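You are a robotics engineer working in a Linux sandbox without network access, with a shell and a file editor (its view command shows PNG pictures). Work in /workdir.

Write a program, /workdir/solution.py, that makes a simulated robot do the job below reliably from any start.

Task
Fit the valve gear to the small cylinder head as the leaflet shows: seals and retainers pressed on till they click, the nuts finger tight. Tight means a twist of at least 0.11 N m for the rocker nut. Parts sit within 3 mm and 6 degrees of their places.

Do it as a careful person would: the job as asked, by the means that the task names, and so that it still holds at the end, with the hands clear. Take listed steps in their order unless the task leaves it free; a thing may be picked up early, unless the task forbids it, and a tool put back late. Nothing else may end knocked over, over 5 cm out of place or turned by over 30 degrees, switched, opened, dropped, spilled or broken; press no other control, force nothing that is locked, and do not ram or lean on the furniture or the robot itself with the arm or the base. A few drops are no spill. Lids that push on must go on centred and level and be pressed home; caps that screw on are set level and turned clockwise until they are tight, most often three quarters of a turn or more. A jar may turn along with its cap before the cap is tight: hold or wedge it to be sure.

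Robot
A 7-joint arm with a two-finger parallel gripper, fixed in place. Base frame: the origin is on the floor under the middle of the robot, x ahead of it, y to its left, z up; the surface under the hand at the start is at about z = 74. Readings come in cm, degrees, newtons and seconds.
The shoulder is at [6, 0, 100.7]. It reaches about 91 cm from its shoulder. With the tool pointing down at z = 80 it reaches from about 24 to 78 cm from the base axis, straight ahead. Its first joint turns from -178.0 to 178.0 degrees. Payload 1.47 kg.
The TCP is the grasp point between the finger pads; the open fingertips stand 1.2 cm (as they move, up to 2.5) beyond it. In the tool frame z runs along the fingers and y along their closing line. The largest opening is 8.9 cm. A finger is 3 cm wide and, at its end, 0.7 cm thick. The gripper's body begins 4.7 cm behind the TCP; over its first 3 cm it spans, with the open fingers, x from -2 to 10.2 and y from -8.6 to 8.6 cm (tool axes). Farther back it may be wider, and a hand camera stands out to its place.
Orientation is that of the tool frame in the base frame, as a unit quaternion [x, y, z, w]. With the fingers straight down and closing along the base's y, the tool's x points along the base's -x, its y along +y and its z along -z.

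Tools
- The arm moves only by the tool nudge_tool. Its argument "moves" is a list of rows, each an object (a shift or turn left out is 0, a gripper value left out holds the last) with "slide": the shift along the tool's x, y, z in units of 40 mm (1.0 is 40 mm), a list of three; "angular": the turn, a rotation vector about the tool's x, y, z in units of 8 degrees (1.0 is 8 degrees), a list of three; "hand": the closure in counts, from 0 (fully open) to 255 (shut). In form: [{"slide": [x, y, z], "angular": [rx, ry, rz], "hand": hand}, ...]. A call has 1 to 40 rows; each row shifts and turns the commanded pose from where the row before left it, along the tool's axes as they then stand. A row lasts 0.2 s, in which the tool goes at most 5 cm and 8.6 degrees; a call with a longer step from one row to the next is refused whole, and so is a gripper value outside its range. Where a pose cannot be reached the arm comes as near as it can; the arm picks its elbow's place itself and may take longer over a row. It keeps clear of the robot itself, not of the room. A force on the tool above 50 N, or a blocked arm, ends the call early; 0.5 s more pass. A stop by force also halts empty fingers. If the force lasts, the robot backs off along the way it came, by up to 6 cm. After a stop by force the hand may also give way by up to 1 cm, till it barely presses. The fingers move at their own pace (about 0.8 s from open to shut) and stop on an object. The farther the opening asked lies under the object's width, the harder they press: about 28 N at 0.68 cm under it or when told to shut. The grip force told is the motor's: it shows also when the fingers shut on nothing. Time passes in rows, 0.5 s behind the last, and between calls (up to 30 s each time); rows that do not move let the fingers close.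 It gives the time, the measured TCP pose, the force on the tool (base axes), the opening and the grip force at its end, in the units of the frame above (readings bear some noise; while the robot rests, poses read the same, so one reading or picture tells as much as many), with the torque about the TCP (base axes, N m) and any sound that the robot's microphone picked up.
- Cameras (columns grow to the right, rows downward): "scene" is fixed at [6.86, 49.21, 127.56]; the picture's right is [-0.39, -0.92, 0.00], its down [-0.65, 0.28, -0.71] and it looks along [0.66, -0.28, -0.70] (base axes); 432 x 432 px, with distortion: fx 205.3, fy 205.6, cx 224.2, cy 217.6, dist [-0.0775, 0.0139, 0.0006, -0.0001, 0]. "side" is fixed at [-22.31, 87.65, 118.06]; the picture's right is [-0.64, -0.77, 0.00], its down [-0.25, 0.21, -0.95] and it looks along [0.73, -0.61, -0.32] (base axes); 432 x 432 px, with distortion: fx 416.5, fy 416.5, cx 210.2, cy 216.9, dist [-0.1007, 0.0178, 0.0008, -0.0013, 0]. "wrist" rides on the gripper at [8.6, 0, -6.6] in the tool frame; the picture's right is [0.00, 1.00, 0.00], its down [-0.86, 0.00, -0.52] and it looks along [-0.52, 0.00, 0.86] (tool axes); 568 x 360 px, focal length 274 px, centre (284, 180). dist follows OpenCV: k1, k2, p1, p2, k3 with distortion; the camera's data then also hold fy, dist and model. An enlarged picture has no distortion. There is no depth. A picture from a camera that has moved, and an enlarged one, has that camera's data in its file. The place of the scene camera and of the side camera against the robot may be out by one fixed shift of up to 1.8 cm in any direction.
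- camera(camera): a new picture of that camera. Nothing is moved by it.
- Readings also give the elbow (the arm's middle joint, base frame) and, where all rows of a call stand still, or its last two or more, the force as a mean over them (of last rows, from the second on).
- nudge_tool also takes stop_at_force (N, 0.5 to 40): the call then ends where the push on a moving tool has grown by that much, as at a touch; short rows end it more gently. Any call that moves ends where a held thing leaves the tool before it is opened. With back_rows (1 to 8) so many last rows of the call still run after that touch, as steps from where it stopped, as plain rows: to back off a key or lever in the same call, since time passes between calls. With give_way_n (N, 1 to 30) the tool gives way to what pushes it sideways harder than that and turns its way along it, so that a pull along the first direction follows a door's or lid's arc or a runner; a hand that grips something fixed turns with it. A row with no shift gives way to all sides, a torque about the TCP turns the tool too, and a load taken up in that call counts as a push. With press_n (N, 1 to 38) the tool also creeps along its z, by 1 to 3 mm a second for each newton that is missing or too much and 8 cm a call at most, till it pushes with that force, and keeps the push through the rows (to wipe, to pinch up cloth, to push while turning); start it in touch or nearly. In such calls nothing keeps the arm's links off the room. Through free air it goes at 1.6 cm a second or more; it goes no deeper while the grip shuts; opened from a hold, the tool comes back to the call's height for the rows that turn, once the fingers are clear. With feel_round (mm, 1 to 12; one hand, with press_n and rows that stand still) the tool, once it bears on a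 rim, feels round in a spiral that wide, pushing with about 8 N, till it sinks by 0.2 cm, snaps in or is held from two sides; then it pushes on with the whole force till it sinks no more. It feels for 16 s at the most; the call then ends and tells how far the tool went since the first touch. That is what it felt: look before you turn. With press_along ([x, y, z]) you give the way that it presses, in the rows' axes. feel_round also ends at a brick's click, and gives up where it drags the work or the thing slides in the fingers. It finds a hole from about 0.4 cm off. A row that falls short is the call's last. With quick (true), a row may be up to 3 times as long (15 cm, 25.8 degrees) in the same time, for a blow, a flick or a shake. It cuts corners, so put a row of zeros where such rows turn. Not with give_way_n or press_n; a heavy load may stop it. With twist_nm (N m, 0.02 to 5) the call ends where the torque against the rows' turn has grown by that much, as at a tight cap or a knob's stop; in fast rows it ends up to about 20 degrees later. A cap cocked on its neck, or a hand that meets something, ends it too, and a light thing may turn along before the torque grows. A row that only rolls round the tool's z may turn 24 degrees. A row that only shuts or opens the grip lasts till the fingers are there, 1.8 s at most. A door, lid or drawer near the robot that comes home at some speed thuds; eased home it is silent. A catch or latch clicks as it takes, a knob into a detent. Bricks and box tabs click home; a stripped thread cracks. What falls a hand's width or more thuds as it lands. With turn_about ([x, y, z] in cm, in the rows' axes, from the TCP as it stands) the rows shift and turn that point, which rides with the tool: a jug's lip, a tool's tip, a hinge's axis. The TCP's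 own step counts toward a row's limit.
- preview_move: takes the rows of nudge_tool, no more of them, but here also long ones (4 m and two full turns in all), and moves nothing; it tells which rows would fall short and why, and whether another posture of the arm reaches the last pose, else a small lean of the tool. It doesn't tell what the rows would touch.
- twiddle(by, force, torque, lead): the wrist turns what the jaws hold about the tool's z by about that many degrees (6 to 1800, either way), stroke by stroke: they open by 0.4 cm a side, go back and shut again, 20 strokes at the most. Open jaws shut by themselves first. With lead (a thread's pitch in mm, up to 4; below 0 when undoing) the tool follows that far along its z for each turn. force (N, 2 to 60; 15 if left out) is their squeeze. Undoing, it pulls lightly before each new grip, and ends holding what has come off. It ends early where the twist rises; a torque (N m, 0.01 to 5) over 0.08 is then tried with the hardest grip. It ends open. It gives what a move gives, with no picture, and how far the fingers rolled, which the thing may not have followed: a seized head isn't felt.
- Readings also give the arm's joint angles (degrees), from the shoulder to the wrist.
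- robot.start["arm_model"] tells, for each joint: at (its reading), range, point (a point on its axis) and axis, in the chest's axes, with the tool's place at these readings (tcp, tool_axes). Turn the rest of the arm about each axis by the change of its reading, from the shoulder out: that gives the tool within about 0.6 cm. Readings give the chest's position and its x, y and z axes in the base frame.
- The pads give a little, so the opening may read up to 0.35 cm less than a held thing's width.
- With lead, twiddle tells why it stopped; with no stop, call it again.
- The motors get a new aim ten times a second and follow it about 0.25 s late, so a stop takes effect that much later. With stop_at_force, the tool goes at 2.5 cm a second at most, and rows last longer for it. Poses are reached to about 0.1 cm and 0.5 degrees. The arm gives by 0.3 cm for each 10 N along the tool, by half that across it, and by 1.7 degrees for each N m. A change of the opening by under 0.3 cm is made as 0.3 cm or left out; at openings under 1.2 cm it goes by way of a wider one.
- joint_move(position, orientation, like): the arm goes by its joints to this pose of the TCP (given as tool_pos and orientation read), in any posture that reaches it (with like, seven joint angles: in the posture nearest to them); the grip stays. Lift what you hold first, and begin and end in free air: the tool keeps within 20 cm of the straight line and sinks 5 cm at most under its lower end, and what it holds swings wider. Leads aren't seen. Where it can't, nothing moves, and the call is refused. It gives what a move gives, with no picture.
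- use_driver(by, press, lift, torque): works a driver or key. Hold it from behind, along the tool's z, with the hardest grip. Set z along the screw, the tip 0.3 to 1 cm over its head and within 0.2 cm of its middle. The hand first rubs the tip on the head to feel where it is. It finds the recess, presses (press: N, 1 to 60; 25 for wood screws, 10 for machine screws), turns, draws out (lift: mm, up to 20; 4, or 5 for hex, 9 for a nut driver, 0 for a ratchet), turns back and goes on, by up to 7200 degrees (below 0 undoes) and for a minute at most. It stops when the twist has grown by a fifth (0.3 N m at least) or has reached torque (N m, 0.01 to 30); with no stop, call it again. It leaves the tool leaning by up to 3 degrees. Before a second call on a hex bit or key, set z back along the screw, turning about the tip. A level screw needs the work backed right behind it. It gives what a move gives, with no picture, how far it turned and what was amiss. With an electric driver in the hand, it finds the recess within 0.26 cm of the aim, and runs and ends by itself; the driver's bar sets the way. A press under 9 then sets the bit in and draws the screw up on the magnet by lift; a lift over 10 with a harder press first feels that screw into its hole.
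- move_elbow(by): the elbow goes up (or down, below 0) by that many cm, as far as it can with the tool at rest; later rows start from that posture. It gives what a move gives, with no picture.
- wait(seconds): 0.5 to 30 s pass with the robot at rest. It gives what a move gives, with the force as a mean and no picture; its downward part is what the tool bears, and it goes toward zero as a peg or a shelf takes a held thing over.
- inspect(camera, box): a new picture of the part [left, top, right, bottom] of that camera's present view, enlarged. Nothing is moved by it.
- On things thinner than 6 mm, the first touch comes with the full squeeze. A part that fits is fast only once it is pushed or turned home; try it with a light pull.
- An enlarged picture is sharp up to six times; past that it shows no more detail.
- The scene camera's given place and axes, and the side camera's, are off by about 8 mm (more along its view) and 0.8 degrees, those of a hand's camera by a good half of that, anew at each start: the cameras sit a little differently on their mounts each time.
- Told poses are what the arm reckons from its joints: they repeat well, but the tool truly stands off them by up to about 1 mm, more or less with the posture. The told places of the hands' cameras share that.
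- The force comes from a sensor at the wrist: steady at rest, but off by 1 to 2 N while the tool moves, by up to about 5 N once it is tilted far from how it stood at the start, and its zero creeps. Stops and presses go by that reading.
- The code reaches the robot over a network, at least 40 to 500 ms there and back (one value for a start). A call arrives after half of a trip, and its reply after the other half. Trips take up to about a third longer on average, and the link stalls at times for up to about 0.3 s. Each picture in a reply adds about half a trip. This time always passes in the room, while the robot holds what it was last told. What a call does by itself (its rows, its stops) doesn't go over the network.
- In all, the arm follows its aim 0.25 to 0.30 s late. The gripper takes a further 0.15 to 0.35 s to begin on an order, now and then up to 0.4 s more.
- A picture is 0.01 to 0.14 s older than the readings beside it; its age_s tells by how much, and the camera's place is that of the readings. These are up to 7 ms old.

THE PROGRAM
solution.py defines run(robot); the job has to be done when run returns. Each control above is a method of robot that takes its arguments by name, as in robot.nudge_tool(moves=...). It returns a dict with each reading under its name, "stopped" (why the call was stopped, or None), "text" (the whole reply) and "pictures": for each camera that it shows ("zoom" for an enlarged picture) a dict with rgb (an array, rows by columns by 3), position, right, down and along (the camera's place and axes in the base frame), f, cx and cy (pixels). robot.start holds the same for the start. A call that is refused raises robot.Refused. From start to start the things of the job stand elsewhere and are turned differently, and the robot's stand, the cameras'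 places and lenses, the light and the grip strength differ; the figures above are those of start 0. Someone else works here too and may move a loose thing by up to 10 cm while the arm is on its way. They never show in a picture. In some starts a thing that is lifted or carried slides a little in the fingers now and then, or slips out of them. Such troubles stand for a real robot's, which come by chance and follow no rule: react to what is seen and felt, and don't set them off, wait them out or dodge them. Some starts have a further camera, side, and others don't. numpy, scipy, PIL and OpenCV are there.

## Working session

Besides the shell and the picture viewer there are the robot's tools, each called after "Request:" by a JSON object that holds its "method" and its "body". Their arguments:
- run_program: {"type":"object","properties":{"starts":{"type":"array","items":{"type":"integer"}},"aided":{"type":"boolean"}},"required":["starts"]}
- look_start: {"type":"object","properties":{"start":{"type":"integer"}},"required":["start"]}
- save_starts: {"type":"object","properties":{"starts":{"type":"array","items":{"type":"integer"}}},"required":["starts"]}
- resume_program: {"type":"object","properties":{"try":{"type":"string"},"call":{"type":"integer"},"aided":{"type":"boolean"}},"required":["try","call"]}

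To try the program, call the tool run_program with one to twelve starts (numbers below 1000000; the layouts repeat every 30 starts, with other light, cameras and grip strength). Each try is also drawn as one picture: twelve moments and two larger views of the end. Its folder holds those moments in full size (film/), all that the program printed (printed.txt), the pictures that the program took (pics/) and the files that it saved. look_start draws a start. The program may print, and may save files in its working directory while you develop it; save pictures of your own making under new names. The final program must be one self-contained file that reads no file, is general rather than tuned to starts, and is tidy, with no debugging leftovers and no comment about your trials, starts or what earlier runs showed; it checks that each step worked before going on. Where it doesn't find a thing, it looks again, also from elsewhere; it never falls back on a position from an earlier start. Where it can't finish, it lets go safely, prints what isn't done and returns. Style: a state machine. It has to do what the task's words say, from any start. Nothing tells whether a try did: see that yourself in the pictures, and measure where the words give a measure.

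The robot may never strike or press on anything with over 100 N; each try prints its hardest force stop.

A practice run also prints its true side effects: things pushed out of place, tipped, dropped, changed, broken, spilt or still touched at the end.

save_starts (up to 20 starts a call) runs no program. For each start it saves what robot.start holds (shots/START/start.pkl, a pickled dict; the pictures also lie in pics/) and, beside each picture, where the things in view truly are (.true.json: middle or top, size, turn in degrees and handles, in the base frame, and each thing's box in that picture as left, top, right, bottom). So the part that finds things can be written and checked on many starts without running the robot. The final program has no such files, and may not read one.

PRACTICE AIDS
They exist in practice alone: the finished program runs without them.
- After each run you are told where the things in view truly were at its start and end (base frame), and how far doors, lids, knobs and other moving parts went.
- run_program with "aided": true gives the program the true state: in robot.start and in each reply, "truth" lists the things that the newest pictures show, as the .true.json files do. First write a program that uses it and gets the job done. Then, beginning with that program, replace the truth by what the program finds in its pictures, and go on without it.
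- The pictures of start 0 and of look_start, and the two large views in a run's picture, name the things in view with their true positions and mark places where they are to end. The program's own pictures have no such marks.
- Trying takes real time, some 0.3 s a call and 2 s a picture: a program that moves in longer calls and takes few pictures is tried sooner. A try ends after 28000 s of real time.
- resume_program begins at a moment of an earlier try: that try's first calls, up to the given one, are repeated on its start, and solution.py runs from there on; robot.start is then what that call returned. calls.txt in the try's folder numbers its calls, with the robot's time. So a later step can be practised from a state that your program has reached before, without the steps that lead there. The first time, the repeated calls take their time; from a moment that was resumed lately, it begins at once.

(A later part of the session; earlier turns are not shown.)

```bash
cd /workdir && cat src/m3_parts.py
```

```text
# ---------------------------------------------------------------------------------------------
# The parts, and fitting their shapes to outlines in pictures
# ---------------------------------------------------------------------------------------------

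@dataclass(eq=False)
class Grip:
    """A way to hold a resting part: the jaws' line as an angle in the part's level frame."""
    angle: float
    width: float
    offset: float = 0.0
    turns: bool = True


@dataclass(eq=False)
class Stance:
    """A way to rest on a level surface; the look of the part repeats every `period` degrees of yaw.

    Turned by `swing` degrees and let go, the part falls into a stance that is nearer to upright.
    """
    name: str
    axes: np.ndarray
    period: float
    grips: list
    swing: float = 0.0


@dataclass
class Seat:
    """Where a part goes, in the head's frame: its post's x and tip, and the height of its lower end.

    It `waits` that much higher until it is pressed or screwed home. The fingertips hold it `lift` above its
    lower end and, `gap` apart, bear on its top face.
    """
    x: float
    tip: float
    z: float
    lift: float
    gap: float
    waits: float = 0.0
    clicks: bool = False


@dataclass(eq=False)
class Kind:
    """A sort of part. Its frame lies at the lower end of its bore, z up as it is to be fitted.

    `rims` are the radii of the round edges on its top face. A mark is (points, other points, their
    normal, whether the two look different); with `by_hue`, light and shade don't count for that.
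    """
    name: str
    colour: str
    hull: np.ndarray
    stances: list
    seat: Seat = None
    rims: tuple = ()
    marks: tuple = ()
    by_hue: bool = False
    reversible: bool = False

    @property
    def height(self):
        return self.hull[:, 2].max()

    def stance(self, name):
        return next(stance for stance in self.stances if stance.name == name)


UPRIGHT, LYING, INVERTED = np.eye(3), turn([0, 90, 0]), turn([180, 0, 0])


def all_round(width, step=15):
    return [Grip(angle, width) for angle in range(0, 180, step)]


def seal(colour):
    return Kind(colour + " seal", colour, np.r_[ring(0.77, (0, 0.85)), ring(0.7, 1.35)],
                [Stance("up", UPRIGHT, 0, all_round(1.55)), Stance("down", INVERTED, 0, all_round(1.55), 85),
                 Stance("side", LYING, 360, [Grip(90, 1.55), Grip(0, 1.35, turns=False)], 72)],
                Seat(STEM_X, STEM_TIP, 1.05, lift=0.15, gap=0.8, waits=0.12, clicks=True),
                rims=(0.71, 0.33),
                marks=[(ring(0.6, 1.35, 12), ring(0.45, 1.35, 12), UP, False),
                       (ring(0.66, 0, 12), ring(0.45, 0, 12), -UP, True)]
                + [([0.77 * side + 0.65 * UP], [0.77 * side + z * UP], side, z < 0.5)
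                   for side in ring(1.0, 0, 12) for z in (0.3, 1.05)])


def rocker():
    arms = np.r_[box([3.03], (-0.65, 0.65), (0.5, 1.35)), box([-4.37], (-0.62, 0.62), (0.2, 1.15))]
    level = [Grip(90, 2.15, turns=False), Grip(0, 7.4, -0.67)]
    faces = [(1.4 * UP, UP), (0.3 * UP, -UP)] + [(0.9 * UP + 0.65 * heading(a), heading(a)) for a in (90, -90)]
    return Kind("rocker arm", "red", np.r_[ring(1.05, (0, 1.6)), arms],
                [Stance("up", UPRIGHT, 360, level), Stance("down", INVERTED, 360, level, 85)]
                + [Stance("side", turn([side, 0, 0]), 360, [Grip(90, 1.6, turns=False), level[1]], 75)
                   for side in (90, -90)],
                Seat(STUD_X, STUD_TIP, 5.25, lift=0.3, gap=1.2),
                rims=(1.06, 0.45), by_hue=True,
                marks=[([spot + [1.6, 0, 0]], [spot + [x, 0, 0]], normal, x > 0 and normal is UP)
                       for spot, normal in faces for x in (2.55, -3.85)])


GREEN_SEAL, YELLOW_SEAL, ROCKER = seal("green"), seal("yellow"), rocker()
SPRING = Kind("spring", "dark", np.r_[ring(1.27, (0.2, 4.2)), ring(1.0, (0, 4.4))],
              [Stance("up", UPRIGHT, 0, all_round(2.6)), Stance("side", LYING, 180, [Grip(90, 2.6)], 82)],
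              Seat(STEM_X, STEM_TIP, 0.05, lift=2.0, gap=1.2), reversible=True)
RETAINER = Kind("retainer", "yellow", np.r_[ring(0.9, 0), ring(1.33, (0.7, 0.9))],
                [Stance("up", UPRIGHT, 0, all_round(2.7)), Stance("down", INVERTED, 0, all_round(2.7), 90)],
                Seat(STEM_X, STEM_TIP, 4.15, lift=0.2, gap=1.2, waits=0.12, clicks=True),
                rims=(1.33, 0.58), by_hue=True,
                marks=[(ring(0.78, z, 12), ring(0.46, z, 12), normal, z > 0) for z, normal in ((0.9, UP), (0, -UP))])
NUT = Kind("nut", "dark", ring(0.91, (0, 2.0), 6, 30),
           [Stance("up", UPRIGHT, 60, all_round(1.6, 60)),
            Stance("side", LYING, 180, [Grip(90, 1.85), Grip(0, 2.0, turns=False)], 74)],
           Seat(STUD_X, STUD_TIP, 6.85, lift=0.5, gap=1.2, waits=0.75),
           rims=(0.4,), reversible=True,
           marks=[(ring(0.62, z, 6), ring(0.2, z, 6), normal, True) for z, normal in ((2.0, UP), (0, -UP))]
           + [([0.8 * side + z * UP], [0.8 * side + UP], side, False) for side in ring(1.0, 0, 6) for z in (0.3, 1.7)])
KINDS = (GREEN_SEAL, YELLOW_SEAL, SPRING, RETAINER, ROCKER, NUT)
TRAY = Kind("tray", "", box((-9.15, 9.15), (-11.25, 11.25), (0.0, 1.05)), [Stance("up", UPRIGHT, 180, [])])
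LEAFLET = Kind("leaflet", "", np.r_[box((0, 26), (-21.1, 21.1), [0]), box([12.6], (-21.1, 21.1), [27])],
               [Stance("up", UPRIGHT, 180, [])])


@dataclass(eq=False)
class Part:
    """A thing at rest, seen at `scale` pixels a cm; `frame` is level, on its support under its bore's middle."""
    kind: Kind
    stance: Stance
    frame: Pose
    misfit: float = 0.0
    scale: float = 0.0
    tries: int = 0

    @property
    def pose(self):
        axes = self.stance.axes
        middle = axes @ UP * self.kind.height / 2
        return self.frame @ Pose(-middle * [1, 1, 0] - UP * (self.kind.hull @ axes[2]).min(), axes)

    @property
    def hull(self):
        return self.pose.out(self.kind.hull)

    @property
    def middle(self):
        return self.pose.out(UP * self.kind.height / 2)

    def at(self, frame):
        return Part(self.kind, self.stance, frame, self.misfit, self.scale, self.tries)


def colour_masks(rgb, bench_colour):
    """Which pixels have which colour, judged against the bench's so that light and cast drop out."""
    logs = np.log(cv2.GaussianBlur(rgb.astype(np.float32), (0, 0), 0.9) + 6) - np.log(bench_colour + 6)
    red, blue, light = logs[..., 0] - logs[..., 1], logs[..., 2] - logs[..., 1], logs.mean(axis=2)
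    masks = {"green": (red < -0.28) & (blue < -0.12),
             "yellow": (red > 0.2) & (red < 0.75) & (blue < np.interp(light, (0.3, 0.7), (-0.33, -0.1))),
             "red": (red > 0.55) & (blue > -0.33),
             "blue": (blue > 0.38) & (red < 0.1),
             "white": (np.abs(red - 0.27) < 0.1) & (np.abs(blue - 0.07) < 0.09) & (light > -0.3),
             "bench": np.hypot(red, blue) < 0.13}
    seam = ndimage.binary_dilation(masks["blue"], disc(7)) & ndimage.binary_dilation(masks["bench"], disc(7))
    masks["dark"] = ((blue > np.interp(light, (-0.9, -0.3), (0.06, 0.165))) & (blue < 0.36) & (light < 0.3)
                     & (red > np.interp(light, (-1.2, -0.7), (-0.2, 0.08))) & (red < 0.36) & ~(seam & (red < 0.08)))
    return masks


def paint(view, hulls, margin=0.0):
    """The mask of a view's pixels that convex bodies cover, widened by a margin."""
    mask, camera = np.zeros(view.size[::-1], np.uint8), view.camera()
    for hull in hulls:
        depths = camera.within(hull)[:, 2] - 3.0
        ahead, behind = np.flatnonzero(depths > 0), np.flatnonzero(depths <= 0)
        cuts = [hull[a] + (hull[b] - hull[a]) * depths[a] / (depths[a] - depths[b]) for a in ahead for b in behind]
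        if len(ahead):
            pixels = view.project([*hull[ahead], *cuts], camera)
            corners = cv2.convexHull(pixels.astype(np.float32)).round().astype(np.int32)
            cv2.fillConvexPoly(mask, corners, 1)
            if margin:
                cv2.polylines(mask, [corners], True, 1, max(1, round(2 * margin * view.f / (3.0 + depths.max()))))
    return mask > 0


DIRECTIONS = ring(1.0, 0, 36)[:, :2]


class Outline:
    """How far a patch of a picture reaches in each direction, and where it may go on unseen."""

    def __init__(self, view, patch, hidden):
        edge = np.concatenate(cv2.findContours(patch.astype(np.uint8), cv2.RETR_EXTERNAL, cv2.CHAIN_APPROX_NONE)[0])
        edge = edge[:, 0]
        reach = edge @ DIRECTIONS.T
        cut = cv2.dilate(hidden.astype(np.uint8), disc(5), borderValue=1)[edge[:, 1], edge[:, 0]] > 0
        self.view, self.middle = view, (edge.min(axis=0) + edge.max(axis=0)) / 2
        self.reach = reach.max(axis=0) + 0.3
        self.whole = reach[cut].max(axis=0, initial=-np.inf) < self.reach - 1.3
        self.camera = view.camera()

    def misfit(self, hull):
        """By how many cm a body's outline overshoots this one in each direction."""
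        over = (self.view.project(hull, self.camera) @ DIRECTIONS.T).max(axis=0) - self.reach
        return np.where(self.whole, over, np.minimum(over, 0)) * self.camera.within(hull[0])[2] / self.view.f

    def matches(self, hull):
        return np.abs(self.misfit(hull)).max() < 0.35


def fit_part(part, outlines, give=0.03):
    """The part moved so that it matches the outlines; its height may change by about `give`."""
    shape = part.frame.within(part.hull)

    def frame(x):
        return Pose.level(*(part.frame.p + x[:3]), part.frame.yaw + 20 * x[3] * bool(part.stance.period))

    def misfit(x):
        hull = frame(x).out(shape)
        return np.concatenate([outline.misfit(hull) for outline in outlines] + [x * [0.005, 0.005, 0.1 / give, 0.005]])

    fit = least_squares(misfit, np.zeros(4), loss="soft_l1", f_scale=0.08, ftol=1e-3, xtol=1e-3, max_nfev=25)
    fitted = part.at(frame(fit.x))
    fitted.scale = max(outline.view.scale(part.frame.p) for outline in outlines)
    fitted.misfit = float(np.sqrt(np.sum(fit.fun ** 2) / max(sum(outline.whole.sum() for outline in outlines), 1)))
    return fitted


def wrong_marks(part, view):
    """The share of the part's visible marks that a view contradicts."""
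    pose, votes = part.pose, []
    sight = view.camera().p - part.middle
    for points, others, normal, differs in part.kind.marks:
        points, others = pose.out(points), pose.out(others)
        if pose.R @ normal @ sight > 0.7 * norm(sight) and view.shows(np.r_[points, others]).all():
            change = view.sample(view.logs, points) - view.sample(view.logs, others)
            contrast = np.ptp(change, axis=1) / 2 if part.kind.by_hue else np.abs(change).max(axis=1)
            votes.append(abs(np.clip(contrast / 0.25 - 0.4, 0, 1).mean() - differs))
    return float(np.mean(votes)) if votes else 0.25


def find_top(view, pose, kind, reach):
    """The pose shifted sideways so that the rims of the top face lie on a view's edges, and how strong these are."""
    step = 0.025
    span, edge = round(reach / step), round(max(kind.rims) / step) + 4
    half = (span + edge + 0.5) * step
    top = pose.shifted(pose.R[:, 2] * kind.height)
    patch = view.sample(view.logs, level_grid(top, (step / 2 - half, half), (step / 2 - half, half), step))
    slopes = np.gradient(cv2.GaussianBlur(patch, (0, 0), 1.0), step, axis=(0, 1))
    score = np.zeros((2 * span + 1, 2 * span + 1))
    for radius, (x, y, _) in itertools.product(kind.rims, ring(1.0, 0, 48)):
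        i, j = edge + round(radius * x / step), edge + round(radius * y / step)
        window = np.s_[i:i + len(score), j:j + len(score)]
        score += np.sqrt(np.abs(slopes[0][window] * x + slopes[1][window] * y).max(axis=2)) / 48 / len(kind.rims)
    peak = np.array(np.unravel_index(cv2.GaussianBlur(score, (0, 0), 1.0).argmax(), score.shape))
    return pose.shifted(pose.R[:, :2] @ (peak - span) * step), float(score.max() / np.median(score))


def recognise(outline, kinds, support):
    """The part of one of these kinds that explains an outline best; `support` gives a ray's foot."""
    view, fits = outline.view, []
    for kind in kinds:
        for stance in kind.stances:
            foot = support(view, outline.middle, kind, stance)
            for yaw in np.arange(0, max(stance.period, 1), 30 if stance.period <= 60 else 60):
                fits.append(fit_part(Part(kind, stance, Pose.level(*foot, yaw)), [outline]))
    least = min(part.misfit for part in fits)
    return min((part for part in fits if part.misfit < least + 0.15),
               key=lambda part: part.misfit + 0.2 * wrong_marks(part, view))
```

```bash
cd /workdir && cat src/m4_scene.py src/m5_plan.py
```

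```text
# ---------------------------------------------------------------------------------------------
# What stands on the bench
# ---------------------------------------------------------------------------------------------

TRAY_FLOOR, TRAY_RIM, PEG_SEAT, PEG_TOP = BENCH_Z + np.array([0.8, 1.05, 1.27, 2.2])
PEG_RADII = {"blue": 0.9, "white": 0.45}
PEGS = {"blue": [(0.0, y, 0) for y in (-8.1, -2.7, 2.7, 8.1)], "white": [(5.2, y, 0) for y in (-8.1, -2.7, 2.7, 8.1)]}
BENCH_DEPTH = 56.0
CLOSE_SCALE = 18.0
HEAD_BODY = box((-5.9, 5.9), (-12.7, 12.7), (-6.6, 0.0))
HEAD_FOOT = box((-6.2, 6.2), (-13.0, 13.0), (-6.6, -5.6))


def patches(mask, least):
    """The connected patches of a mask that have at least so many pixels."""
    count, labels, stats, _ = cv2.connectedComponentsWithStats(mask.astype(np.uint8))
    return [labels == i for i in range(1, count) if stats[i, cv2.CC_STAT_AREA] >= least]


def tidy(mask, speck, gap):
    """A mask without its specks and with its gaps closed; both sizes in pixels."""
    mask = cv2.morphologyEx(mask.astype(np.uint8), cv2.MORPH_OPEN, disc(speck))
    return ndimage.binary_fill_holes(cv2.morphologyEx(mask, cv2.MORPH_CLOSE, disc(gap), borderValue=0) | mask)


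class Scene:
    def __init__(self, head, view):
        self.head = head
        self.bench = Pose.level(*head.p[:2], BENCH_Z, head.yaw)
        around = view.sample(view.rgb, level_grid(self.bench, (-16, 16), (-50, 50), 1.0)).reshape(-1, 3)
        self.bench_colour = np.median(around[around[:, 1] > np.maximum(1.15 * around[:, 0], 0.9 * around[:, 2])], 0)
        self.front, self.sides = -20.0, (-60.0, 60.0)
        self.trays, self.leaflet, self.parts, self.load = {}, None, [], None
        self.stacks = [[] for _ in STATIONS]

    def head_hulls(self):
        hulls = [HEAD_BODY, HEAD_FOOT]
        for y, stack in zip(STATIONS, self.stacks):
            hulls += [ring(0.95, (0, 2.5), 12, centre=(STEM_X, y)), ring(0.3, (0, STEM_TIP), 8, centre=(STEM_X, y)),
                      ring(1.3, (0, 5.2), 12, centre=(STUD_X, y)), ring(0.4, (0, STUD_TIP), 8, centre=(STUD_X, y))]
            hulls += [kind.hull + [kind.seat.x, y, kind.seat.z] for kind in stack]
        return [self.head.out(hull) for hull in hulls]

    def hidden(self, view):
        """The pixels in which no part on the bench can be made out."""
        top = self.bench.out(box((self.front + 0.1, self.front + BENCH_DEPTH), self.sides, [0]))
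        bodies = self.head_hulls() + [view.tool.out(box(*ranges)) for ranges in finger_boxes(view.width)]
        bodies += [self.leaflet.hull] if self.leaflet else []
        load = [] if self.load is None else [view.tool.out(self.load)]
        return ~paint(view, [top]) | paint(view, bodies, 0.15) | paint(view, load, 0.6)

    def tray_under(self, point, margin=0.0):
        inside = [tray for tray in self.trays.values()
                  if (np.abs(tray.frame.within(point))[:2] < TRAY.hull[-1, :2] + margin).all()]
        return inside[0] if inside else None

    def pegs(self, colour):
        return self.trays[colour].frame.out(PEGS[colour]) if colour in self.trays else np.zeros((0, 3))

    def foot(self, view, pixel, kind, stance):
        """Where a thing whose middle is seen at a pixel stands."""
        lift = np.ptp(kind.hull @ stance.axes[2]) / 2
        point = view.on_level(pixel, PEG_SEAT + lift)
        if kind is RETAINER and any(flat(point - peg) < 0.8 for peg in self.pegs("blue")):
            return point - lift * UP
        point = view.on_level(pixel, TRAY_FLOOR + lift)
        return (point if self.tray_under(point) else view.on_level(pixel, BENCH_Z + lift)) - lift * UP

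    def on_rim(self, part):
        """Whether a part may be propped on a tray's rim or pins."""
        hull = part.hull
        if any(self.tray_under(point, 0.15) for point in hull) and not all(self.tray_under(p, -0.5) for p in hull):
            return True
        outline = cv2.convexHull(hull[:, :2].astype(np.float32))
        return any(cv2.pointPolygonTest(outline, pin[:2].tolist(), True) > -0.3 for pin in self.pegs("white"))

    def find_furniture(self, views):
        """Measures the bench's edges, the trays and the leaflet in whole pictures."""
        masks = [colour_masks(view.rgb, self.bench_colour) for view in views]
        grid = level_grid(self.bench, (-30, 10), (-75, 75), 0.1)
        green = np.max([view.sample(mask["bench"], grid) for view, mask in zip(views, masks)], axis=0) > 0.5
        rows, columns = np.flatnonzero(green.sum(axis=1) > 400), np.flatnonzero(green.sum(axis=0) > 60)
        if len(rows) and len(columns):
            self.front, self.sides = -30 + 0.1 * rows[0], (-75 + 0.1 * columns[0], -75 + 0.1 * columns[-1])
        self.trays, self.leaflet, found = {}, None, {}
        for view, mask in zip(views, masks):
            hidden = self.hidden(view)
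            for colour in ("blue", "white"):
                for patch in patches(tidy(mask[colour] & ~hidden, 3, 1), 150 * view.scale(self.bench.p) ** 2):
                    outline = Outline(view, patch, hidden)
                    spots = self.bench.within(view.on_level(np.argwhere(patch)[:, ::-1], BENCH_Z))
                    kind, middle = (LEAFLET if colour == "white" and spots[:, 0].min() > 4 else TRAY), spots.mean(0)
                    if kind is LEAFLET:
                        outline.whole &= DIRECTIONS @ view.camera().R[:, :2].T @ -self.bench.R[:, 0] > 0.3
                    fit = fit_part(Part(kind, kind.stances[0], self.bench.shifted(self.bench.R @ middle)), [outline])
                    if outline.whole.mean() > 0.2:
                        found.setdefault("leaflet" if kind is LEAFLET else colour, []).append((fit, outline))
        for name, fits in found.items():
            first = min(fits, key=lambda fit: fit[0].misfit - fit[1].whole.mean())[0]
            thing = fit_part(first, [outline for part, outline in fits if flat(part.frame.p - first.frame.p) < 3])
            if name == "leaflet":
                self.leaflet = thing
            else:
                self.trays[name] = thing

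    def trays_moved(self, view):
        """Whether a view contradicts the known places of the trays."""
        masks = colour_masks(view.rgb, self.bench_colour)
        hulls = [tray.hull for tray in self.trays.values()]
        wrong = masks["bench"] & paint(view, hulls) | (masks["blue"] | masks["white"]) & ~paint(view, hulls)
        wrong &= ~self.hidden(view) & ~paint(view, [part.hull for part in self.parts], 0.5)
        scale = view.scale(view.on_level(view.size / 2, BENCH_Z))
        return tidy(wrong, 0.9 * scale, 1).sum() > 6 * scale ** 2

    def detect(self, view):
        """The loose parts in a view, each with its outline."""
        masks, hidden = colour_masks(view.rgb, self.bench_colour), self.hidden(view)
        scale, found = view.scale(view.on_level(view.size / 2, BENCH_Z)), []
        for colour in ("yellow", "red", "green", "dark"):
            kinds = [kind for kind in KINDS if kind.colour == colour]
            mask = tidy(masks[colour] & ~hidden, 3 + 2 * (scale > 35), (0.55 if colour == "dark" else 0.35) * scale)
            for patch in patches(mask, 0.9 * scale ** 2):
                for part, outline in self.explain(view, patch, hidden, kinds):
                    shape = paint(view, [part.hull])
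                    if (shape & patch).sum() > 0.45 * shape.sum():
                        found.append((part, outline))
            hidden = hidden | paint(view, [part.hull for part, _ in found if part.kind in kinds], 0.05)
        return found

    def explain(self, view, patch, hidden, kinds):
        """Reads a patch as one part or, if that fits badly, as two that touch."""
        outline = Outline(view, patch, hidden)
        if outline.whole.mean() < 0.35:
            return []
        best = [(recognise(outline, kinds, self.foot), outline)]
        if best[0][0].misfit < 0.25:
            return best
        pixels = np.argwhere(patch)
        along = (pixels - pixels.mean(axis=0)) @ np.linalg.eigh(np.cov(pixels.T))[1][:, 1]
        for share in (25, 37, 50, 63, 75):
            half = np.zeros_like(patch)
            half[tuple(pixels[along < np.percentile(along, share)].T)] = True
            outlines = [Outline(view, one, hidden | patch & ~one) for one in (half, patch & ~half)]
            pair = [(recognise(outline, kinds, self.foot), outline) for outline in outlines]
            if sum(part.misfit for part, _ in pair) + 0.1 < sum(part.misfit for part, _ in best) + 0.1 * (len(best) - 1):
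                best = pair
        return best

    def update(self, view):
        """Brings the list of loose parts in line with a view; gives what the view shows."""
        found, hidden = self.detect(view), self.hidden(view)
        for known in list(self.parts):
            same = [(part, outline) for part, outline in found
                    if part.kind.colour == known.kind.colour and flat(part.frame.p - known.frame.p) < 1.4]
            if same and same[0][1].whole.mean() < 0.75 and known.misfit < 0.15 and same[0][1].matches(known.hull):
                found[found.index(same[0])] = known, same[0][1]
            elif same:
                same[0][0].tries = known.tries
            if same or (view.shows(known.hull).all() and view.sample(hidden, known.hull).mean() < 0.2):
                self.parts.remove(known)
        self.parts += [part for part, _ in found]
        return found

    def measure(self, view, part):
        """A coloured part fitted to the patch that a view shows in its place, or None."""
        scale, fingers = view.scale(part.middle), [view.tool.out(box(*ranges)) for ranges in finger_boxes(view.width)]
        mask = tidy(colour_masks(view.rgb, self.bench_colour)[part.kind.colour], 3, 0.35 * scale)
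        patch = mask & paint(view, [part.hull], 1.5)
        if patch.sum() < 0.3 * paint(view, [part.hull]).sum():
            return None
        return fit_part(part, [Outline(view, patch, paint(view, fingers, 0.15))])
# ---------------------------------------------------------------------------------------------
# Planning grasps and ways that keep clear of everything
# ---------------------------------------------------------------------------------------------

HOVER = 9.0
SPARE_OPENING = 1.3
PAD_CLEARANCE = 0.13
LEAST_TILT, MOST_TILT = -35, 55
EASY_MARGIN, LEAST_MARGIN = 16.0, 4.0
CELL, CELLS = 0.2, 600
BALL = np.r_[ring(1.0, 0, 8), ring(0.7, -0.7, 8), [-UP]]


def lattice(xs, ys, zs, step):
    """Points that fill a box."""
    return box(*(np.linspace(a, b, int(abs(b - a) / step) + 2) for a, b in (xs, ys, zs)))


@functools.cache
def finger_points(width):
    return np.concatenate([lattice(*ranges, 0.45) for ranges in finger_boxes(width)])


@functools.cache
def body_points(width):
    """The fingers' links, the gripper's body, its camera and the wrist in the tool frame."""
    knuckle = (width / 2 + 1.6, tip_reach(width) - 4.6)
    elbow = np.interp(width, (2.2, OPEN), (6.1, 8.6)), np.interp(width, (2.2, OPEN), (-4.5, -6.9))
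    links = [box((-1.3, 1.3), (-y, y), [z]) for y, z in np.linspace(knuckle, elbow, 5)]
    bodies = (((-2.2, 2.2), (-5.1, 5.1), (-8.0, -4.7)), ((-5.3, 3.6), (-5.1, 5.1), (-15.5, -8.0)),
              ((8.0, 10.4), (-1.2, 1.2), (-9.4, -7.0)), ((3.0, 9.0), (-1.2, 1.2), (-12.5, -9.4)))
    return np.concatenate(links + [lattice(*ranges, 2.0) for ranges in bodies] + [ring(5.5, (-16, -20, -24), 16)])


def hand_points(width):
    return np.r_[finger_points(round(width, 1))[::5], body_points(round(width, 1))]


def looking(point, distance, yaw, tilt):
    """The tool's pose from which the hand camera sees a point well above the fingers."""
    axes = hand_axes(yaw, tilt)
    sight = axes @ CAMERA_MOUNT.R @ turn([12, 0, 0])[:, 2]
    return Pose(point - distance * sight - axes @ CAMERA_MOUNT.p, axes)


@dataclass
class Grasp:
    """The tool's pose round a part; `held` is the part's pose in the tool frame."""
    part: Part
    width: float
    yaw: float
    tilt: float
    pose: Pose
    held: Pose

    @property
    def opening(self):
        return min(self.width + SPARE_OPENING, OPEN)

    @property
    def load(self):
        return self.held.out(self.part.kind.hull)


@dataclass
class Plan:
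    """A grasp and, unless the part goes onto the head, the pose and the tilt in which to let go of it."""
    grasp: Grasp
    release: Pose = None
    tilt: float = 0.0


def seated(grasp, head, station):
    """The tool's pose in which the grasped part sits in its place."""
    part = grasp.part
    axes = hand_axes(head.yaw + (grasp.yaw - part.frame.yaw if part.kind is ROCKER else 0.0))
    return Pose(head.out([part.kind.seat.x, STATIONS[station], part.kind.seat.z]) - axes @ grasp.held.p, axes)


def obstacles(scene, moving):
    """Bodies that stand for everything but the part `moving`; each counts as a column up to its top."""
    hulls = scene.head_hulls() + [scene.bench.out(box((scene.front + 59, 90), (-90, 90), [70]))]
    for colour, tray in scene.trays.items():
        x, y = TRAY.hull[-1, :2]
        rims = [((-x, x), (s * y, s * (y - 0.4))) for s in (1, -1)] + [((s * x, s * (x - 0.4)), (-y, y)) for s in (1, -1)]
        level = Pose.level(*tray.frame.p[:2], 0.0, tray.frame.yaw)
        hulls += [level.out(box((-x, x), (-y, y), [TRAY_FLOOR]))] + [level.out(box(*r, [TRAY_RIM])) for r in rims]
        hulls += [ring(PEG_RADII[colour], PEG_TOP, 12, centre=peg[:2]) for peg in scene.pegs(colour)
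                  if not (moving and flat(peg - moving.frame.p) < 0.7)]
    if scene.leaflet:
        depth, half, (lean, _, height) = LEAFLET.hull[:, 0].max(), LEAFLET.hull[:, 1].max(), LEAFLET.hull[-1]
        hulls += [scene.leaflet.frame.out(box((lean * share - 0.3, depth), (-half, half), [height * (share + 0.05)]))
                  for share in np.arange(0, 1, 0.05)]
    for part in scene.parts:
        if part is not moving:
            hulls.append(part.hull + UP * (part.kind is not RETAINER and scene.on_rim(part)))
            if part.kind.colour == "dark" and part.scale < CLOSE_SCALE:
                hulls.append(part.frame.out(SPRING.hull))
    return hulls


class Planner:
    """Plans on a relief of the bench; while that is unknown, all of it counts as high as the leaflet."""

    def __init__(self, model, scene=None, moving=None):
        self.model, self.scene = model, scene
        relief = np.full((2 * CELLS + 1,) * 2, BENCH_Z if scene else LEAFLET.height + BENCH_Z, np.float32)
        hulls = [ring(9.0, 108, centre=model.shoulder[:2])] + (obstacles(scene, moving) if scene else [])
        for hull in sorted(hulls, key=lambda hull: hull[:, 2].max()):
            corners = cv2.convexHull(np.rint(hull[:, :2] / CELL + CELLS).astype(np.int32))
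            cv2.fillConvexPoly(relief, corners, float(hull[:, 2].max()))
        self.fine, self.wide = cv2.dilate(relief, disc(3)), cv2.dilate(relief, disc(13))

    @staticmethod
    def lookup(grid, points):
        cells = np.clip(np.rint(points[:, :2] / CELL).astype(int) + CELLS, 0, 2 * CELLS)
        return grid[cells[:, 1], cells[:, 0]]

    def headroom(self, points, relief):
        return float((points[:, 2] - self.lookup(relief, points)).min())

    def arm_headroom(self, joints, points=np.zeros((0, 3))):
        """How far the forearm, and these points of the tool frame, stay above everything."""
        pose, links, _ = self.model.forward(joints)
        balls = [links[5] + (links[3] - links[5]) * share + 7 * BALL for share in (0.0, 0.25, 0.5)]
        return self.headroom(np.concatenate(balls + [pose.out(points)]), self.wide)

    def reaches(self, pose, margin=EASY_MARGIN):
        """Whether the arm can come down to a pose from above with its joints `margin` within their ranges."""
        above = self.model.solve(pose.shifted(HOVER * UP), margin=margin)
        joints = None if above is None else self.model.solve(pose, above, margin)
        return joints is not None and self.arm_headroom(joints) > 0.5

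    def fits(self, pose, width, opening, relief):
        """By how much the hand has to be raised so that it can open and shut at a pose."""
        fingers = pose.out(np.r_[finger_points(width), finger_points(opening)])
        body = pose.out(np.r_[body_points(width), body_points(opening)])
        return max(0.0, 0.05 - self.headroom(fingers, relief), 0.5 - self.headroom(body, self.wide))

    def raised(self, joints, height):
        """The nearest posture with the tool at least at a height, drawn in if it can't be reached otherwise."""
        pose = self.model.forward(joints)[0]
        inward = -heading(bearing(pose.p - self.model.shoulder))
        for way in (0, 6, 12) if pose.p[2] < height else ():
            higher = self.model.solve(pose.shifted((height - pose.p[2]) * UP + way * inward), joints)
            if higher is not None:
                return higher
        return joints

    def stops(self, start, end, sag):
        """Postures on the way between two, so that the tool sinks by `sag` at most from one to the next."""
        places = np.array([self.model.forward(joints)[0].p for joints in np.linspace(start, end, 5)])
        bulge = np.linalg.norm(places - np.linspace(places[0], places[-1], 5), axis=1).max()
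        if bulge < 4 * sag and places[:, 2].min() > places[[0, -1], 2].min() - sag:
            return [end]
        return self.stops(start, (start + end) / 2, sag) + self.stops((start + end) / 2, end, sag)

    def route(self, start, end, points, sag):
        """Postures by way of which the arm takes these points of the tool from one posture to another, or None."""
        margin = min(2.5, self.arm_headroom(start, points) - 0.4, self.arm_headroom(end, points) - 0.4)
        for height in (0, 95, 100, 107, 114, 121):
            chain = (start, self.raised(start, height), self.raised(end, height), end)
            legs = [(a, b) for a, b in zip(chain, chain[1:]) if a is not b]
            if all(self.arm_headroom(joints, points) > margin
                   for a, b in legs for joints in np.linspace(a, b, int(np.abs(b - a).max() / 2.5) + 2)):
                return [stop for a, b in legs for stop in self.stops(a, b, sag)]
        return None

    def grasps(self, part, tilts, loose=False, turning=False):
        """Possible grasps, the best first. Loose ones may be off the part's middle or higher up."""
        facing = bearing(part.frame.p - self.model.shoulder) + 70 * part.tries
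        ways = [(grip, part.frame.yaw + grip.angle + side) for grip in part.stance.grips for side in (90, -90)
                if (grip.turns if turning else loose or grip.width < 3)]
        ways.sort(key=lambda way: abs(wrap(way[1] - facing)) + 40 * way[0].width)
        lift = part.kind.seat.lift if part.stance.name == "up" else PAD_CLEARANCE
        slack = max(np.ptp(part.hull[:, 2]) - lift - 0.5, 0.0) + 0.6 * self.scene.on_rim(part) if loose else 0.0
        for margin, aside, tilt, relief in itertools.product((EASY_MARGIN, LEAST_MARGIN), (0, 0.9, -0.9)[:1 + 2 * loose],
                                                             tilts, (self.wide, self.fine)):
            for grip, yaw in ways:
                # The part's middle lies just within the pads, whose lowest corner stays above its support.
                sine, cosine = abs(np.sin(np.radians(tilt))), np.cos(np.radians(tilt))
                height = part.middle[2] - part.frame.p[2] - lift
                depth = max(0.15, (height - 1.55 * sine) / cosine)
                across = -np.sign(tilt) * (1.55 - (height - depth * cosine) / sine) if tilt else 0.0
                axes = hand_axes(yaw, tilt)
                middle = part.middle + grip.offset * heading(part.frame.yaw + grip.angle) + aside * heading(yaw)
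                pose = Pose(middle - axes @ [across, 0, tip_reach(grip.width) - depth], axes)
                higher = self.fits(pose, grip.width, min(grip.width + SPARE_OPENING, OPEN), relief)
                pose = pose.shifted(higher * UP)
                if higher <= (slack if relief is self.fine else 0.0) and self.reaches(pose, margin):
                    yield Grasp(part, grip.width, yaw, tilt, pose, pose.inverse() @ part.pose)

    def free_spots(self, near):
        """Places on the bench with room all round, the handiest first."""
        room = cv2.distanceTransform((self.fine < BENCH_Z + 0.1).astype(np.uint8), cv2.DIST_L2, 3) * CELL
        scene = self.scene
        spots = level_grid(scene.bench, (scene.front, 25), scene.sides, 2.0).reshape(-1, 3)
        x, y, _ = scene.bench.within(spots).T
        space = np.min([self.lookup(room, spots), x - scene.front - 2, y - scene.sides[0] - 4, scene.sides[1] - y - 4], 0)
        reach = np.linalg.norm((spots - self.model.shoulder)[:, :2], axis=1)
        cost = np.linalg.norm(spots - near, axis=1) / 5 + np.maximum(abs(reach - 50) - 8, 0) - 2 * np.minimum(space, 9)
        chosen = []
        for index in np.argsort(cost):
            if space[index] > 5.5 and len(chosen) < 8 and all(flat(spots[index] - spot) > 6 for spot in chosen):
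                chosen.append(spots[index])
        return chosen

    def has_room(self, grasp, pose):
        """Whether the hand can set its load on the bare bench at a pose, and open there."""
        return (self.lookup(self.wide, pose.out(grasp.load)).max() < BENCH_Z + 0.1
                and self.fits(pose, grasp.width, grasp.opening, self.wide) == 0)

    def release(self, grasp, tilt, spots):
        """A pose with this tilt in which the grasped part is just above a free spot, or None."""
        for spot, spin in itertools.product(spots, (0, 45, -45, 90, -90, 135, -135)):
            axes = hand_axes(bearing(spot - self.model.shoulder) + spin, tilt)
            lowest = min((grasp.load @ axes[2]).min(), (finger_points(grasp.width) @ axes[2]).min() - PAD_CLEARANCE)
            middle = axes @ grasp.load.mean(axis=0)
            pose = Pose(spot - [middle[0], middle[1], lowest], axes)
            if self.has_room(grasp, pose) and self.reaches(pose):
                return pose
        return None

    def plan(self, part, station):
        """How to fit a part at a station, else how to turn it upright, else how to move it into the open."""
        settled = station is not None and (part.kind is RETAINER or not self.scene.on_rim(part))
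        if settled and part.stance.name == "up":
            for grasp in self.grasps(part, (0,)):
                if self.reaches(seated(grasp, self.scene.head, station), LEAST_MARGIN):
                    return Plan(grasp)
        spots, swing = self.free_spots(part.frame.p), part.stance.swing
        if settled and swing:
            turns = {tilt: tilt - np.sign(tilt) * swing for tilt in (45, 50, 40, 55, -25, -20, -30, -35)}
            tilts = [tilt for tilt, end in turns.items() if LEAST_TILT <= end <= MOST_TILT]
            for grasp in self.grasps(part, tilts, turning=True):
                gain = (hand_axes(0, turns[grasp.tilt]) @ grasp.held.R)[2, 2] - part.pose.R[2, 2]
                if gain > 0.7 or part.kind.reversible:
                    release = self.release(grasp, turns[grasp.tilt], spots)
                    if release:
                        return Plan(grasp, release, turns[grasp.tilt])
        for grasp in self.grasps(part, (0, 20, 35, -20, 50), loose=True):
            release = self.release(grasp, grasp.tilt, spots)
            if release:
                return Plan(grasp, release, grasp.tilt)
        return None
```

```bash
cd /workdir && cat src/m6_job.py
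```

```text
# ---------------------------------------------------------------------------------------------
# The job
# ---------------------------------------------------------------------------------------------

STEPS = ([(GREEN_SEAL if port == "EX" else YELLOW_SEAL, station) for station, port in enumerate(PORTS)]
         + list(itertools.product((SPRING, RETAINER, ROCKER, NUT), range(len(STATIONS)))))
SURVEYS = ((-30, 0, 30), (-45, -15, 0, 15, 45))
CLEAR_Z = DECK_Z + STUD_TIP + 7.0
TOUCH_FORCE = 6.0
CLICK_FORCES = (27, 33, 38)
NUT_TORQUE, NUT_LEAD = 0.2, 1.25
SEAT_TOLERANCE = 0.25
MOST_STATES, MOST_SURVEYS = 80, 6


class Setback(Exception):
    """A step did not work out, but the job can go on."""


class Job:
    """A state machine: each state is a method that does one thing and returns the next state."""

    def __init__(self, robot):
        self.robot = robot
        self.arm = Arm(robot)
        self.camera = Camera(robot, self.arm)
        self.shoulder = self.arm.model.shoulder
        self.head = self.scene = None
        self.steps = list(STEPS)
        self.part = self.plan = self.grasp = None
        self.in_the_way = self.tight = False
        self.excess = 0.0
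        self.visits = Counter()

    def run(self):
        state = self.find_head
        while state:
            state = self.advance(state)

    def advance(self, state):
        """Runs one state. Each part has only so many of them, so the job always comes to an end."""
        self.visits[state] += 1
        if self.visits.total() > MOST_STATES or self.visits[self.survey] + self.visits[self.find_head] > MOST_SURVEYS:
            return self.give_up("it got no further after many attempts")
        try:
            return state()
        except (Setback, self.robot.Refused) as setback:
            print(f"Setback: {setback}.")
            return self.recover

    # ----- moving and looking

    @property
    def kind(self):
        return self.steps[0][0]

    @property
    def station(self):
        return self.steps[0][1]

    def planner(self, moving=None):
        return Planner(self.arm.model, self.scene, moving)

    def check_hold(self):
        if self.grasp and abs(self.arm.width - self.grasp.width) > 0.3:
            raise Setback(f"the {self.grasp.part.kind.name} has slipped")

    def travel(self, pose, planner):
        """Goes to a pose through free air; False if there is no way to it."""
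        arm = self.arm
        joints = arm.model.solve(pose, margin=EASY_MARGIN)
        joints = arm.model.solve(pose) if joints is None else joints
        points = np.r_[hand_points(arm.width), self.grasp.load if self.grasp else np.zeros((0, 3))]
        for sag in (2.5, 0.6) if joints is not None else ():
            for stop in planner.route(arm.joints, joints, points, sag) or ():
                if not arm.swing(pose if stop is joints else arm.model.forward(stop)[0], stop):
                    break
                self.check_hold()
                if arm.stopped:
                    raise Setback("the arm was stopped on its way")
                if stop is joints:
                    return True
        return False

    def go_above(self, pose, height):
        if not self.travel(pose.shifted(height * UP), self.planner()):
            raise Setback("there is no way to the next place")

    def look_from(self, poses):
        """Goes to the first of these poses that is in free air and within reach."""
        planner = self.planner()
        for pose in poses:
            joints = self.arm.model.solve(pose, margin=10.0)
            if joints is not None and planner.arm_headroom(joints, hand_points(self.arm.width)) > 2.0:
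                if self.travel(pose, planner):
                    return True
        return False

    def look_at(self, point, distance, yaw=None, tilts=(19, 30, 8, 41, 0, 52)):
        outward = bearing(point - self.shoulder)
        yaws = [outward + spin for spin in (0, 50, -50, 100, -100)]
        return self.look_from(looking(point, distance + more, side, tilt) for tilt in tilts for more in (0, 8)
                              for side in ([] if yaw is None else [yaw]) + yaws)

    # ----- states: finding things

    def find_head(self):
        self.arm.rise(max(0.0, 112 - self.arm.pose.p[2]))
        first = bearing(self.arm.pose.p - self.shoulder)
        for side in first + np.array([0, 45, -45, 90, -90]):
            point = np.r_[(self.shoulder + 52 * heading(side))[:2], DECK_Z]
            for _ in range(3):
                if not self.look_at(point, 52, tilts=(27, 35, 43)):
                    break
                view = self.camera.view()
                head = guess_head(view, Pose.level(*point, bearing(point - self.shoulder)), 45, 90)
                if head is None:
                    break
                point, close = head.p, self.camera.view(head.p, 14)
                head = fit_head([close], head)
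                if head is not None and len(find_holes(close, head)[0]) >= 8:
                    self.head = head
                    return self.survey
        return self.give_up("the cylinder head was not found")

    def survey(self):
        """Looks over the whole bench; the first time, it also measures how the camera is mounted."""
        camera, head = self.camera, self.head
        whole, tiles, rolls = [], [], []
        for y in SURVEYS[self.visits[self.survey] % 2 == 0]:
            if self.look_at(head.out([0, y, BENCH_Z - DECK_Z]), 56, head.yaw, (25, 32, 39, 46)):
                whole.append(camera.view())
                tiles += [camera.view(head.out([x, y, BENCH_Z - DECK_Z]), 15) for x in (-12, 12)]
        if self.look_at(head.out([18, 0, BENCH_Z - DECK_Z]), 62, head.yaw, (44, 52, 36)):
            whole.append(camera.view())
        for yaw in head.yaw + np.array([-120, 0, 120]) if self.scene is None else ():
            above = np.r_[head.p[:2], 105.0]
            if self.look_from(Pose(above + out * heading(yaw), hand_axes(yaw, tilt))
                              for out, tilt in ((3, 0), (0, 10), (-3, 20))):
                rolls.append(camera.view())
        of_head = whole + rolls + [view for view in tiles if view.shows(head.out(HOLES)).all()]
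        head = fit_head(of_head, head, calibrate=bool(rolls)) if whole else None
        if head is None:
            return self.find_head
        scene = Scene(head, whole[len(whole) // 2 - 1])
        scene.find_furniture(whole)
        if self.scene:
            scene.stacks, scene.parts = self.scene.stacks, self.scene.parts
        self.head, self.scene = head, scene
        for view in tiles:
            scene.update(view)
        return self.choose

    def choose(self):
        """Chooses the nearest part that is, or on a closer look may be, of the kind that is due."""
        if not self.steps:
            return self.check_rockers
        parts = [part for part in self.scene.parts
                 if part.kind is self.kind or part.kind.colour == self.kind.colour and part.scale < CLOSE_SCALE]
        if not parts:
            return self.survey if self.visits[self.survey] < 4 else self.give_up(f"no {self.kind.name} was found")
        self.part, self.in_the_way = min(parts, key=lambda part: (
            part.tries + 3 * (part.kind is not self.kind), flat(part.frame.p - self.arm.pose.p))), False
        return self.examine

    def examine(self):
        """Looks closely at the chosen part and plans what to do with it."""
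        scene, part = self.scene, self.part
        if not self.look_at(part.middle, 30, bearing(part.middle - self.shoulder) + wrap(50 * part.tries, 150)):
            part.tries += 1
            return self.choose
        view = self.camera.view(part.middle, 7)
        if self.visits[self.survey] < 2 and scene.trays_moved(view):
            return self.survey
        near = [seen for seen, _ in scene.update(view)
                if seen.kind.colour == part.kind.colour and flat(seen.frame.p - part.frame.p) < 2.0]
        if not near:
            scene.parts = [other for other in scene.parts if other is not part]
            return self.look_round
        part = self.part = min(near, key=lambda seen: flat(seen.frame.p - part.frame.p))
        if part.kind is not self.kind and not self.in_the_way:
            return self.choose
        self.plan = self.planner(part).plan(part, None if self.in_the_way else self.station)
        if self.plan:
            return self.pick
        part.tries += 1
        others = [other for other in scene.parts if other is not part and flat(other.frame.p - part.frame.p) < 9]
        if self.in_the_way or not others:
            return self.choose
        self.part = min(others, key=lambda other: flat(other.frame.p - part.frame.p) + 3 * other.tries)
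        self.in_the_way = True
        return self.examine

    def look_round(self):
        """Takes in the surroundings of a part that was not as expected."""
        if self.look_at(self.part.middle, 42):
            self.scene.update(self.camera.view(self.part.middle, 14))
        return self.choose

    # ----- states: picking up and setting down

    def pick(self):
        arm, part, grasp = self.arm, self.part, self.plan.grasp
        part.tries += 1
        arm.grip(grasp.opening)
        self.go_above(grasp.pose, HOVER)
        if grasp.tilt == 0 and not self.centre_on(grasp):
            return self.look_round
        arm.slide(grasp.pose.shifted(HOVER * UP))
        if not arm.slide(grasp.pose, 0.5, stop_at_force=TOUCH_FORCE):
            if arm.pose.p[2] > grasp.pose.p[2] + 0.25:
                arm.slide(grasp.pose.shifted(HOVER * UP))
                return self.look_round
            arm.rise(0.15)
        arm.grip(0)
        if abs(arm.width - grasp.width) > 0.3:
            arm.grip(grasp.opening)
            arm.rise(HOVER)
            return self.look_round
        self.take(grasp)
        self.scene.parts.remove(part)
        arm.rise(HOVER)
        self.check_hold()
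        return self.set_down if self.plan.release else self.bring

    def centre_on(self, grasp):
        """Corrects a grasp by a picture from just above it; False if the part isn't as expected."""
        part = grasp.part
        view = self.camera.view(part.middle, 2 + np.ptp(part.kind.hull, axis=0).max() / 2)
        for seen, outline in self.scene.detect(view):
            if seen.kind.colour == part.kind.colour and flat(seen.frame.p - part.frame.p) < 0.7:
                if self.plan.release:
                    return True
                if seen.kind is not part.kind or seen.stance is not part.stance:
                    return False
                grasp.pose = grasp.pose.shifted((fit_part(part, [outline]).pose.p - part.pose.p) * [1, 1, 0])
                return True
        return False

    def set_down(self):
        """Puts the held part on a spot of the bench that is seen to be free, turned as planned."""
        arm, grasp, pose = self.arm, self.grasp, self.plan.release
        for _ in range(3):
            self.go_above(pose, HOVER)
            spot = np.r_[pose.out(grasp.load.mean(axis=0))[:2], BENCH_Z]
            self.scene.update(self.camera.view(spot, 6))
            planner = self.planner()
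            if planner.has_room(grasp, pose):
                break
            pose = planner.release(grasp, self.plan.tilt, planner.free_spots(spot)) or pose
        else:
            raise Setback("there is no room to set the part down")
        self.check_hold()
        arm.slide(pose, 0.5, stop_at_force=TOUCH_FORCE)
        self.let_go()
        arm.rise(HOVER)
        kind = grasp.part.kind
        self.part, self.in_the_way = Part(kind, kind.stances[0], Pose.level(*spot, 0), misfit=np.inf), False
        self.scene.parts.append(self.part)
        return self.examine

    def put_back(self):
        """Plans to set the held part down as it is, so that it can be taken afresh."""
        planner, grasp = self.planner(), self.grasp
        spots = planner.free_spots(self.arm.pose.p)
        first = (self.visits[self.put_back] - 1) % max(len(spots), 1)
        self.plan = Plan(grasp, planner.release(grasp, grasp.tilt, spots[first:] + spots[:first]), grasp.tilt)
        return self.set_down if self.plan.release else self.give_up("there is no room to set a part down")

    def take(self, grasp):
        self.grasp, self.scene.load = grasp, grasp.load

    def let_go(self):
        self.arm.grip(self.grasp.opening)
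        self.grasp = self.scene.load = None

    # ----- states: fitting

    def seated(self, above=0.0):
        return seated(self.plan.grasp, self.head, self.station).shifted(above * UP)

    def bring(self):
        """Carries the part to its post and measures both the head and the part in the fingers."""
        kind, seat, grasp = self.kind, self.kind.seat, self.grasp
        self.go_above(self.seated(), STUD_TIP + 3.0 - seat.z)
        if not self.arm.slide(self.seated(seat.tip + 1.0 - seat.z), 0.5, stop_at_force=TOUCH_FORCE):
            raise Setback("something is in the way above the post")
        view = self.camera.view()
        self.check_hold()
        head = fit_head([view], self.head)
        if head is None:
            raise Setback("the head is not where it was")
        self.head = head
        if kind.rims:
            expected = view.tool @ grasp.held
            pose, strength = find_top(self.camera.view(expected.out(UP * kind.height), 2.0), expected, kind, 0.5)
            if strength > 1.8 and norm(pose.p - expected.p) < 0.2:
                grasp.held = view.tool.inverse() @ pose
            elif self.visits[self.put_back] < 2:
                self.arm.rise(4.0)
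                return self.put_back
        return self.thread

    def thread(self):
        """Lowers the part over its post, feeling round where it catches."""
        arm, seat = self.arm, self.kind.seat
        above, end = self.seated(seat.tip + 0.6 - seat.z), self.seated(seat.waits)
        arm.heard = ""
        arm.slide(above)
        for attempt in range(4):
            if attempt:
                arm.feel_round(1 + attempt)
                arm.rise(0.4)
                arm.settle()
            arm.rise(end.p[2] - 0.15 - arm.aim.p[2], step=0.3, stop_at_force=TOUCH_FORCE)
            self.check_hold()
            short = arm.pose.p[2] - end.p[2]
            if short < 0.13 and self.kind is NUT:
                return self.tighten
            if short < (0.6 if attempt else 0.13) and self.kind is not NUT:
                self.let_go()
                return self.feel_seat
        arm.rise(above.p[2] + 4.0 - arm.aim.p[2])
        self.check_hold()
        return self.put_back

    def tighten(self):
        """Runs the nut down until the wrist feels the full twist."""
        self.grasp = self.scene.load = None
        for _ in range(6):
            self.arm.twiddle(by=720, force=15, torque=NUT_TORQUE, lead=NUT_LEAD)
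            self.tight = "torque asked" in self.arm.stopped
            if self.tight:
                break
        return self.feel_seat

    def feel_seat(self):
        """Sets the fingertips on the part to feel how high it sits, and presses it home if it is to click."""
        arm, kind, seat = self.arm, self.kind, self.kind.seat
        top = self.head.out([seat.x, STATIONS[self.station], seat.z + kind.height + tip_reach(seat.gap)])
        above = Pose(top + (seat.waits + 0.8) * UP, self.seated().R)
        arm.rise(above.p[2] - arm.aim.p[2])
        arm.settle(tolerance=0.0)
        arm.slide(above)
        arm.grip(seat.gap)
        arm.rise(top[2] - 0.5 - arm.aim.p[2], step=0.15, stop_at_force=TOUCH_FORCE)
        self.excess = arm.pose.p[2] - top[2]
        for force in CLICK_FORCES if seat.clicks and -SEAT_TOLERANCE < self.excess < 0.7 else ():
            if "snap" not in arm.heard:
                arm.rise(-2.8, step=0.08, stop_at_force=force)
        arm.rise(2.5)
        arm.grip(self.plan.grasp.opening)
        arm.rise(CLEAR_Z - arm.aim.p[2])
        arm.settle()
        if self.excess <= -SEAT_TOLERANCE:
            raise Setback(f"the {kind.name} is not on its post")
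        if "snap" in arm.heard if seat.clicks else self.excess < SEAT_TOLERANCE and (self.tight or kind is not NUT):
            return self.tick_off
        return self.take_off

    def take_off(self):
        """Tries a part that doesn't seem home with a light pull; if it comes, it goes back to the bench."""
        arm, kind, grasp = self.arm, self.kind, self.plan.grasp
        arm.slide(self.seated(max(self.excess, 0.0)), 0.5, stop_at_force=TOUCH_FORCE)
        for _ in range(3 if kind is NUT else 0):
            if arm.pose.p[2] < self.seated(kind.seat.waits + 0.15).p[2]:
                arm.twiddle(by=-1080, force=15, lead=-NUT_LEAD)
        arm.grip(0)
        self.take(grasp)
        self.check_hold()
        fast = not arm.rise(1.0, step=0.1, stop_at_force=7)
        if fast:
            self.let_go()
        arm.rise(CLEAR_Z - arm.aim.p[2])
        self.check_hold()
        if not fast:
            return self.put_back
        if kind.seat.clicks and self.excess < SEAT_TOLERANCE:
            return self.tick_off
        return self.give_up(f"a {kind.name} is stuck on its post")

    def tick_off(self):
        kind, station = self.steps.pop(0)
        self.scene.stacks[station].append(kind)
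        self.visits.clear()
        if kind is ROCKER and not self.straighten(station, 3.0):
            return self.give_up("a rocker arm does not point at its valve")
        return self.choose

    def straighten(self, station, tolerance):
        """Turns a rocker arm on its stud until it points at the valve; False if it doesn't."""
        arm, seat = self.arm, ROCKER.seat
        width = ROCKER.stances[0].grips[0].width
        place = Pose.level(*self.head.out([seat.x, STATIONS[station], seat.z]), self.head.yaw)
        for side in (0, 0, 50, -50, 0):
            rocker = Part(ROCKER, ROCKER.stances[0], place)
            if not self.look_at(rocker.middle, 24, self.head.yaw + side):
                continue
            rocker = self.scene.measure(self.camera.view(rocker.middle, 6), rocker)
            if rocker is None:
                continue
            if abs(wrap(rocker.frame.yaw - self.head.yaw)) < tolerance:
                return True
            pose = Pose(place.p + (seat.lift + tip_reach(width)) * UP, hand_axes(rocker.frame.yaw))
            arm.grip(width + SPARE_OPENING)
            self.go_above(pose, HOVER)
            if arm.slide(pose, 0.5, stop_at_force=TOUCH_FORCE):
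                arm.grip(0)
                arm.slide(Pose(pose.p, hand_axes(self.head.yaw)), twist_nm=0.3)
                arm.grip(width + SPARE_OPENING)
            arm.rise(HOVER)
        return False

    # ----- states: ending

    def check_rockers(self):
        if not all([self.straighten(station, 4.5) for station in range(len(STATIONS))]):
            return self.give_up("a rocker arm does not point at its valve")
        print("The valve gear is fitted.")
        return None

    def recover(self):
        """Gets the hand clear; then sets down what it still holds, or else looks at everything again."""
        arm = self.arm
        arm.note(self.robot.wait(seconds=1.0))
        if self.grasp and arm.width < 0.5:
            self.let_go()
        elif self.grasp:
            self.grasp.width = arm.width
        arm.aim = arm.pose
        arm.rise(np.clip(CLEAR_Z + 1.0 - arm.pose.p[2], 1.0, 12.0), step=0.5, stop_at_force=15)
        arm.settle()
        return self.put_back if self.grasp else self.survey if self.head else self.find_head

    def give_up(self, reason):
        """Sets down what is held and tells what isn't done."""
        if self.grasp:
            self.arm.rise(BENCH_Z - self.arm.aim.p[2], step=0.8, stop_at_force=TOUCH_FORCE)
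            self.let_go()
            self.arm.rise(HOVER)
        left = ", ".join(f"{kind.name} {station + 1}" for kind, station in self.steps)
        print(f"Stopped, as {reason}." + (f" Not done: {left}." if left else ""))
        return None


def run(robot):
    Job(robot).run()
```

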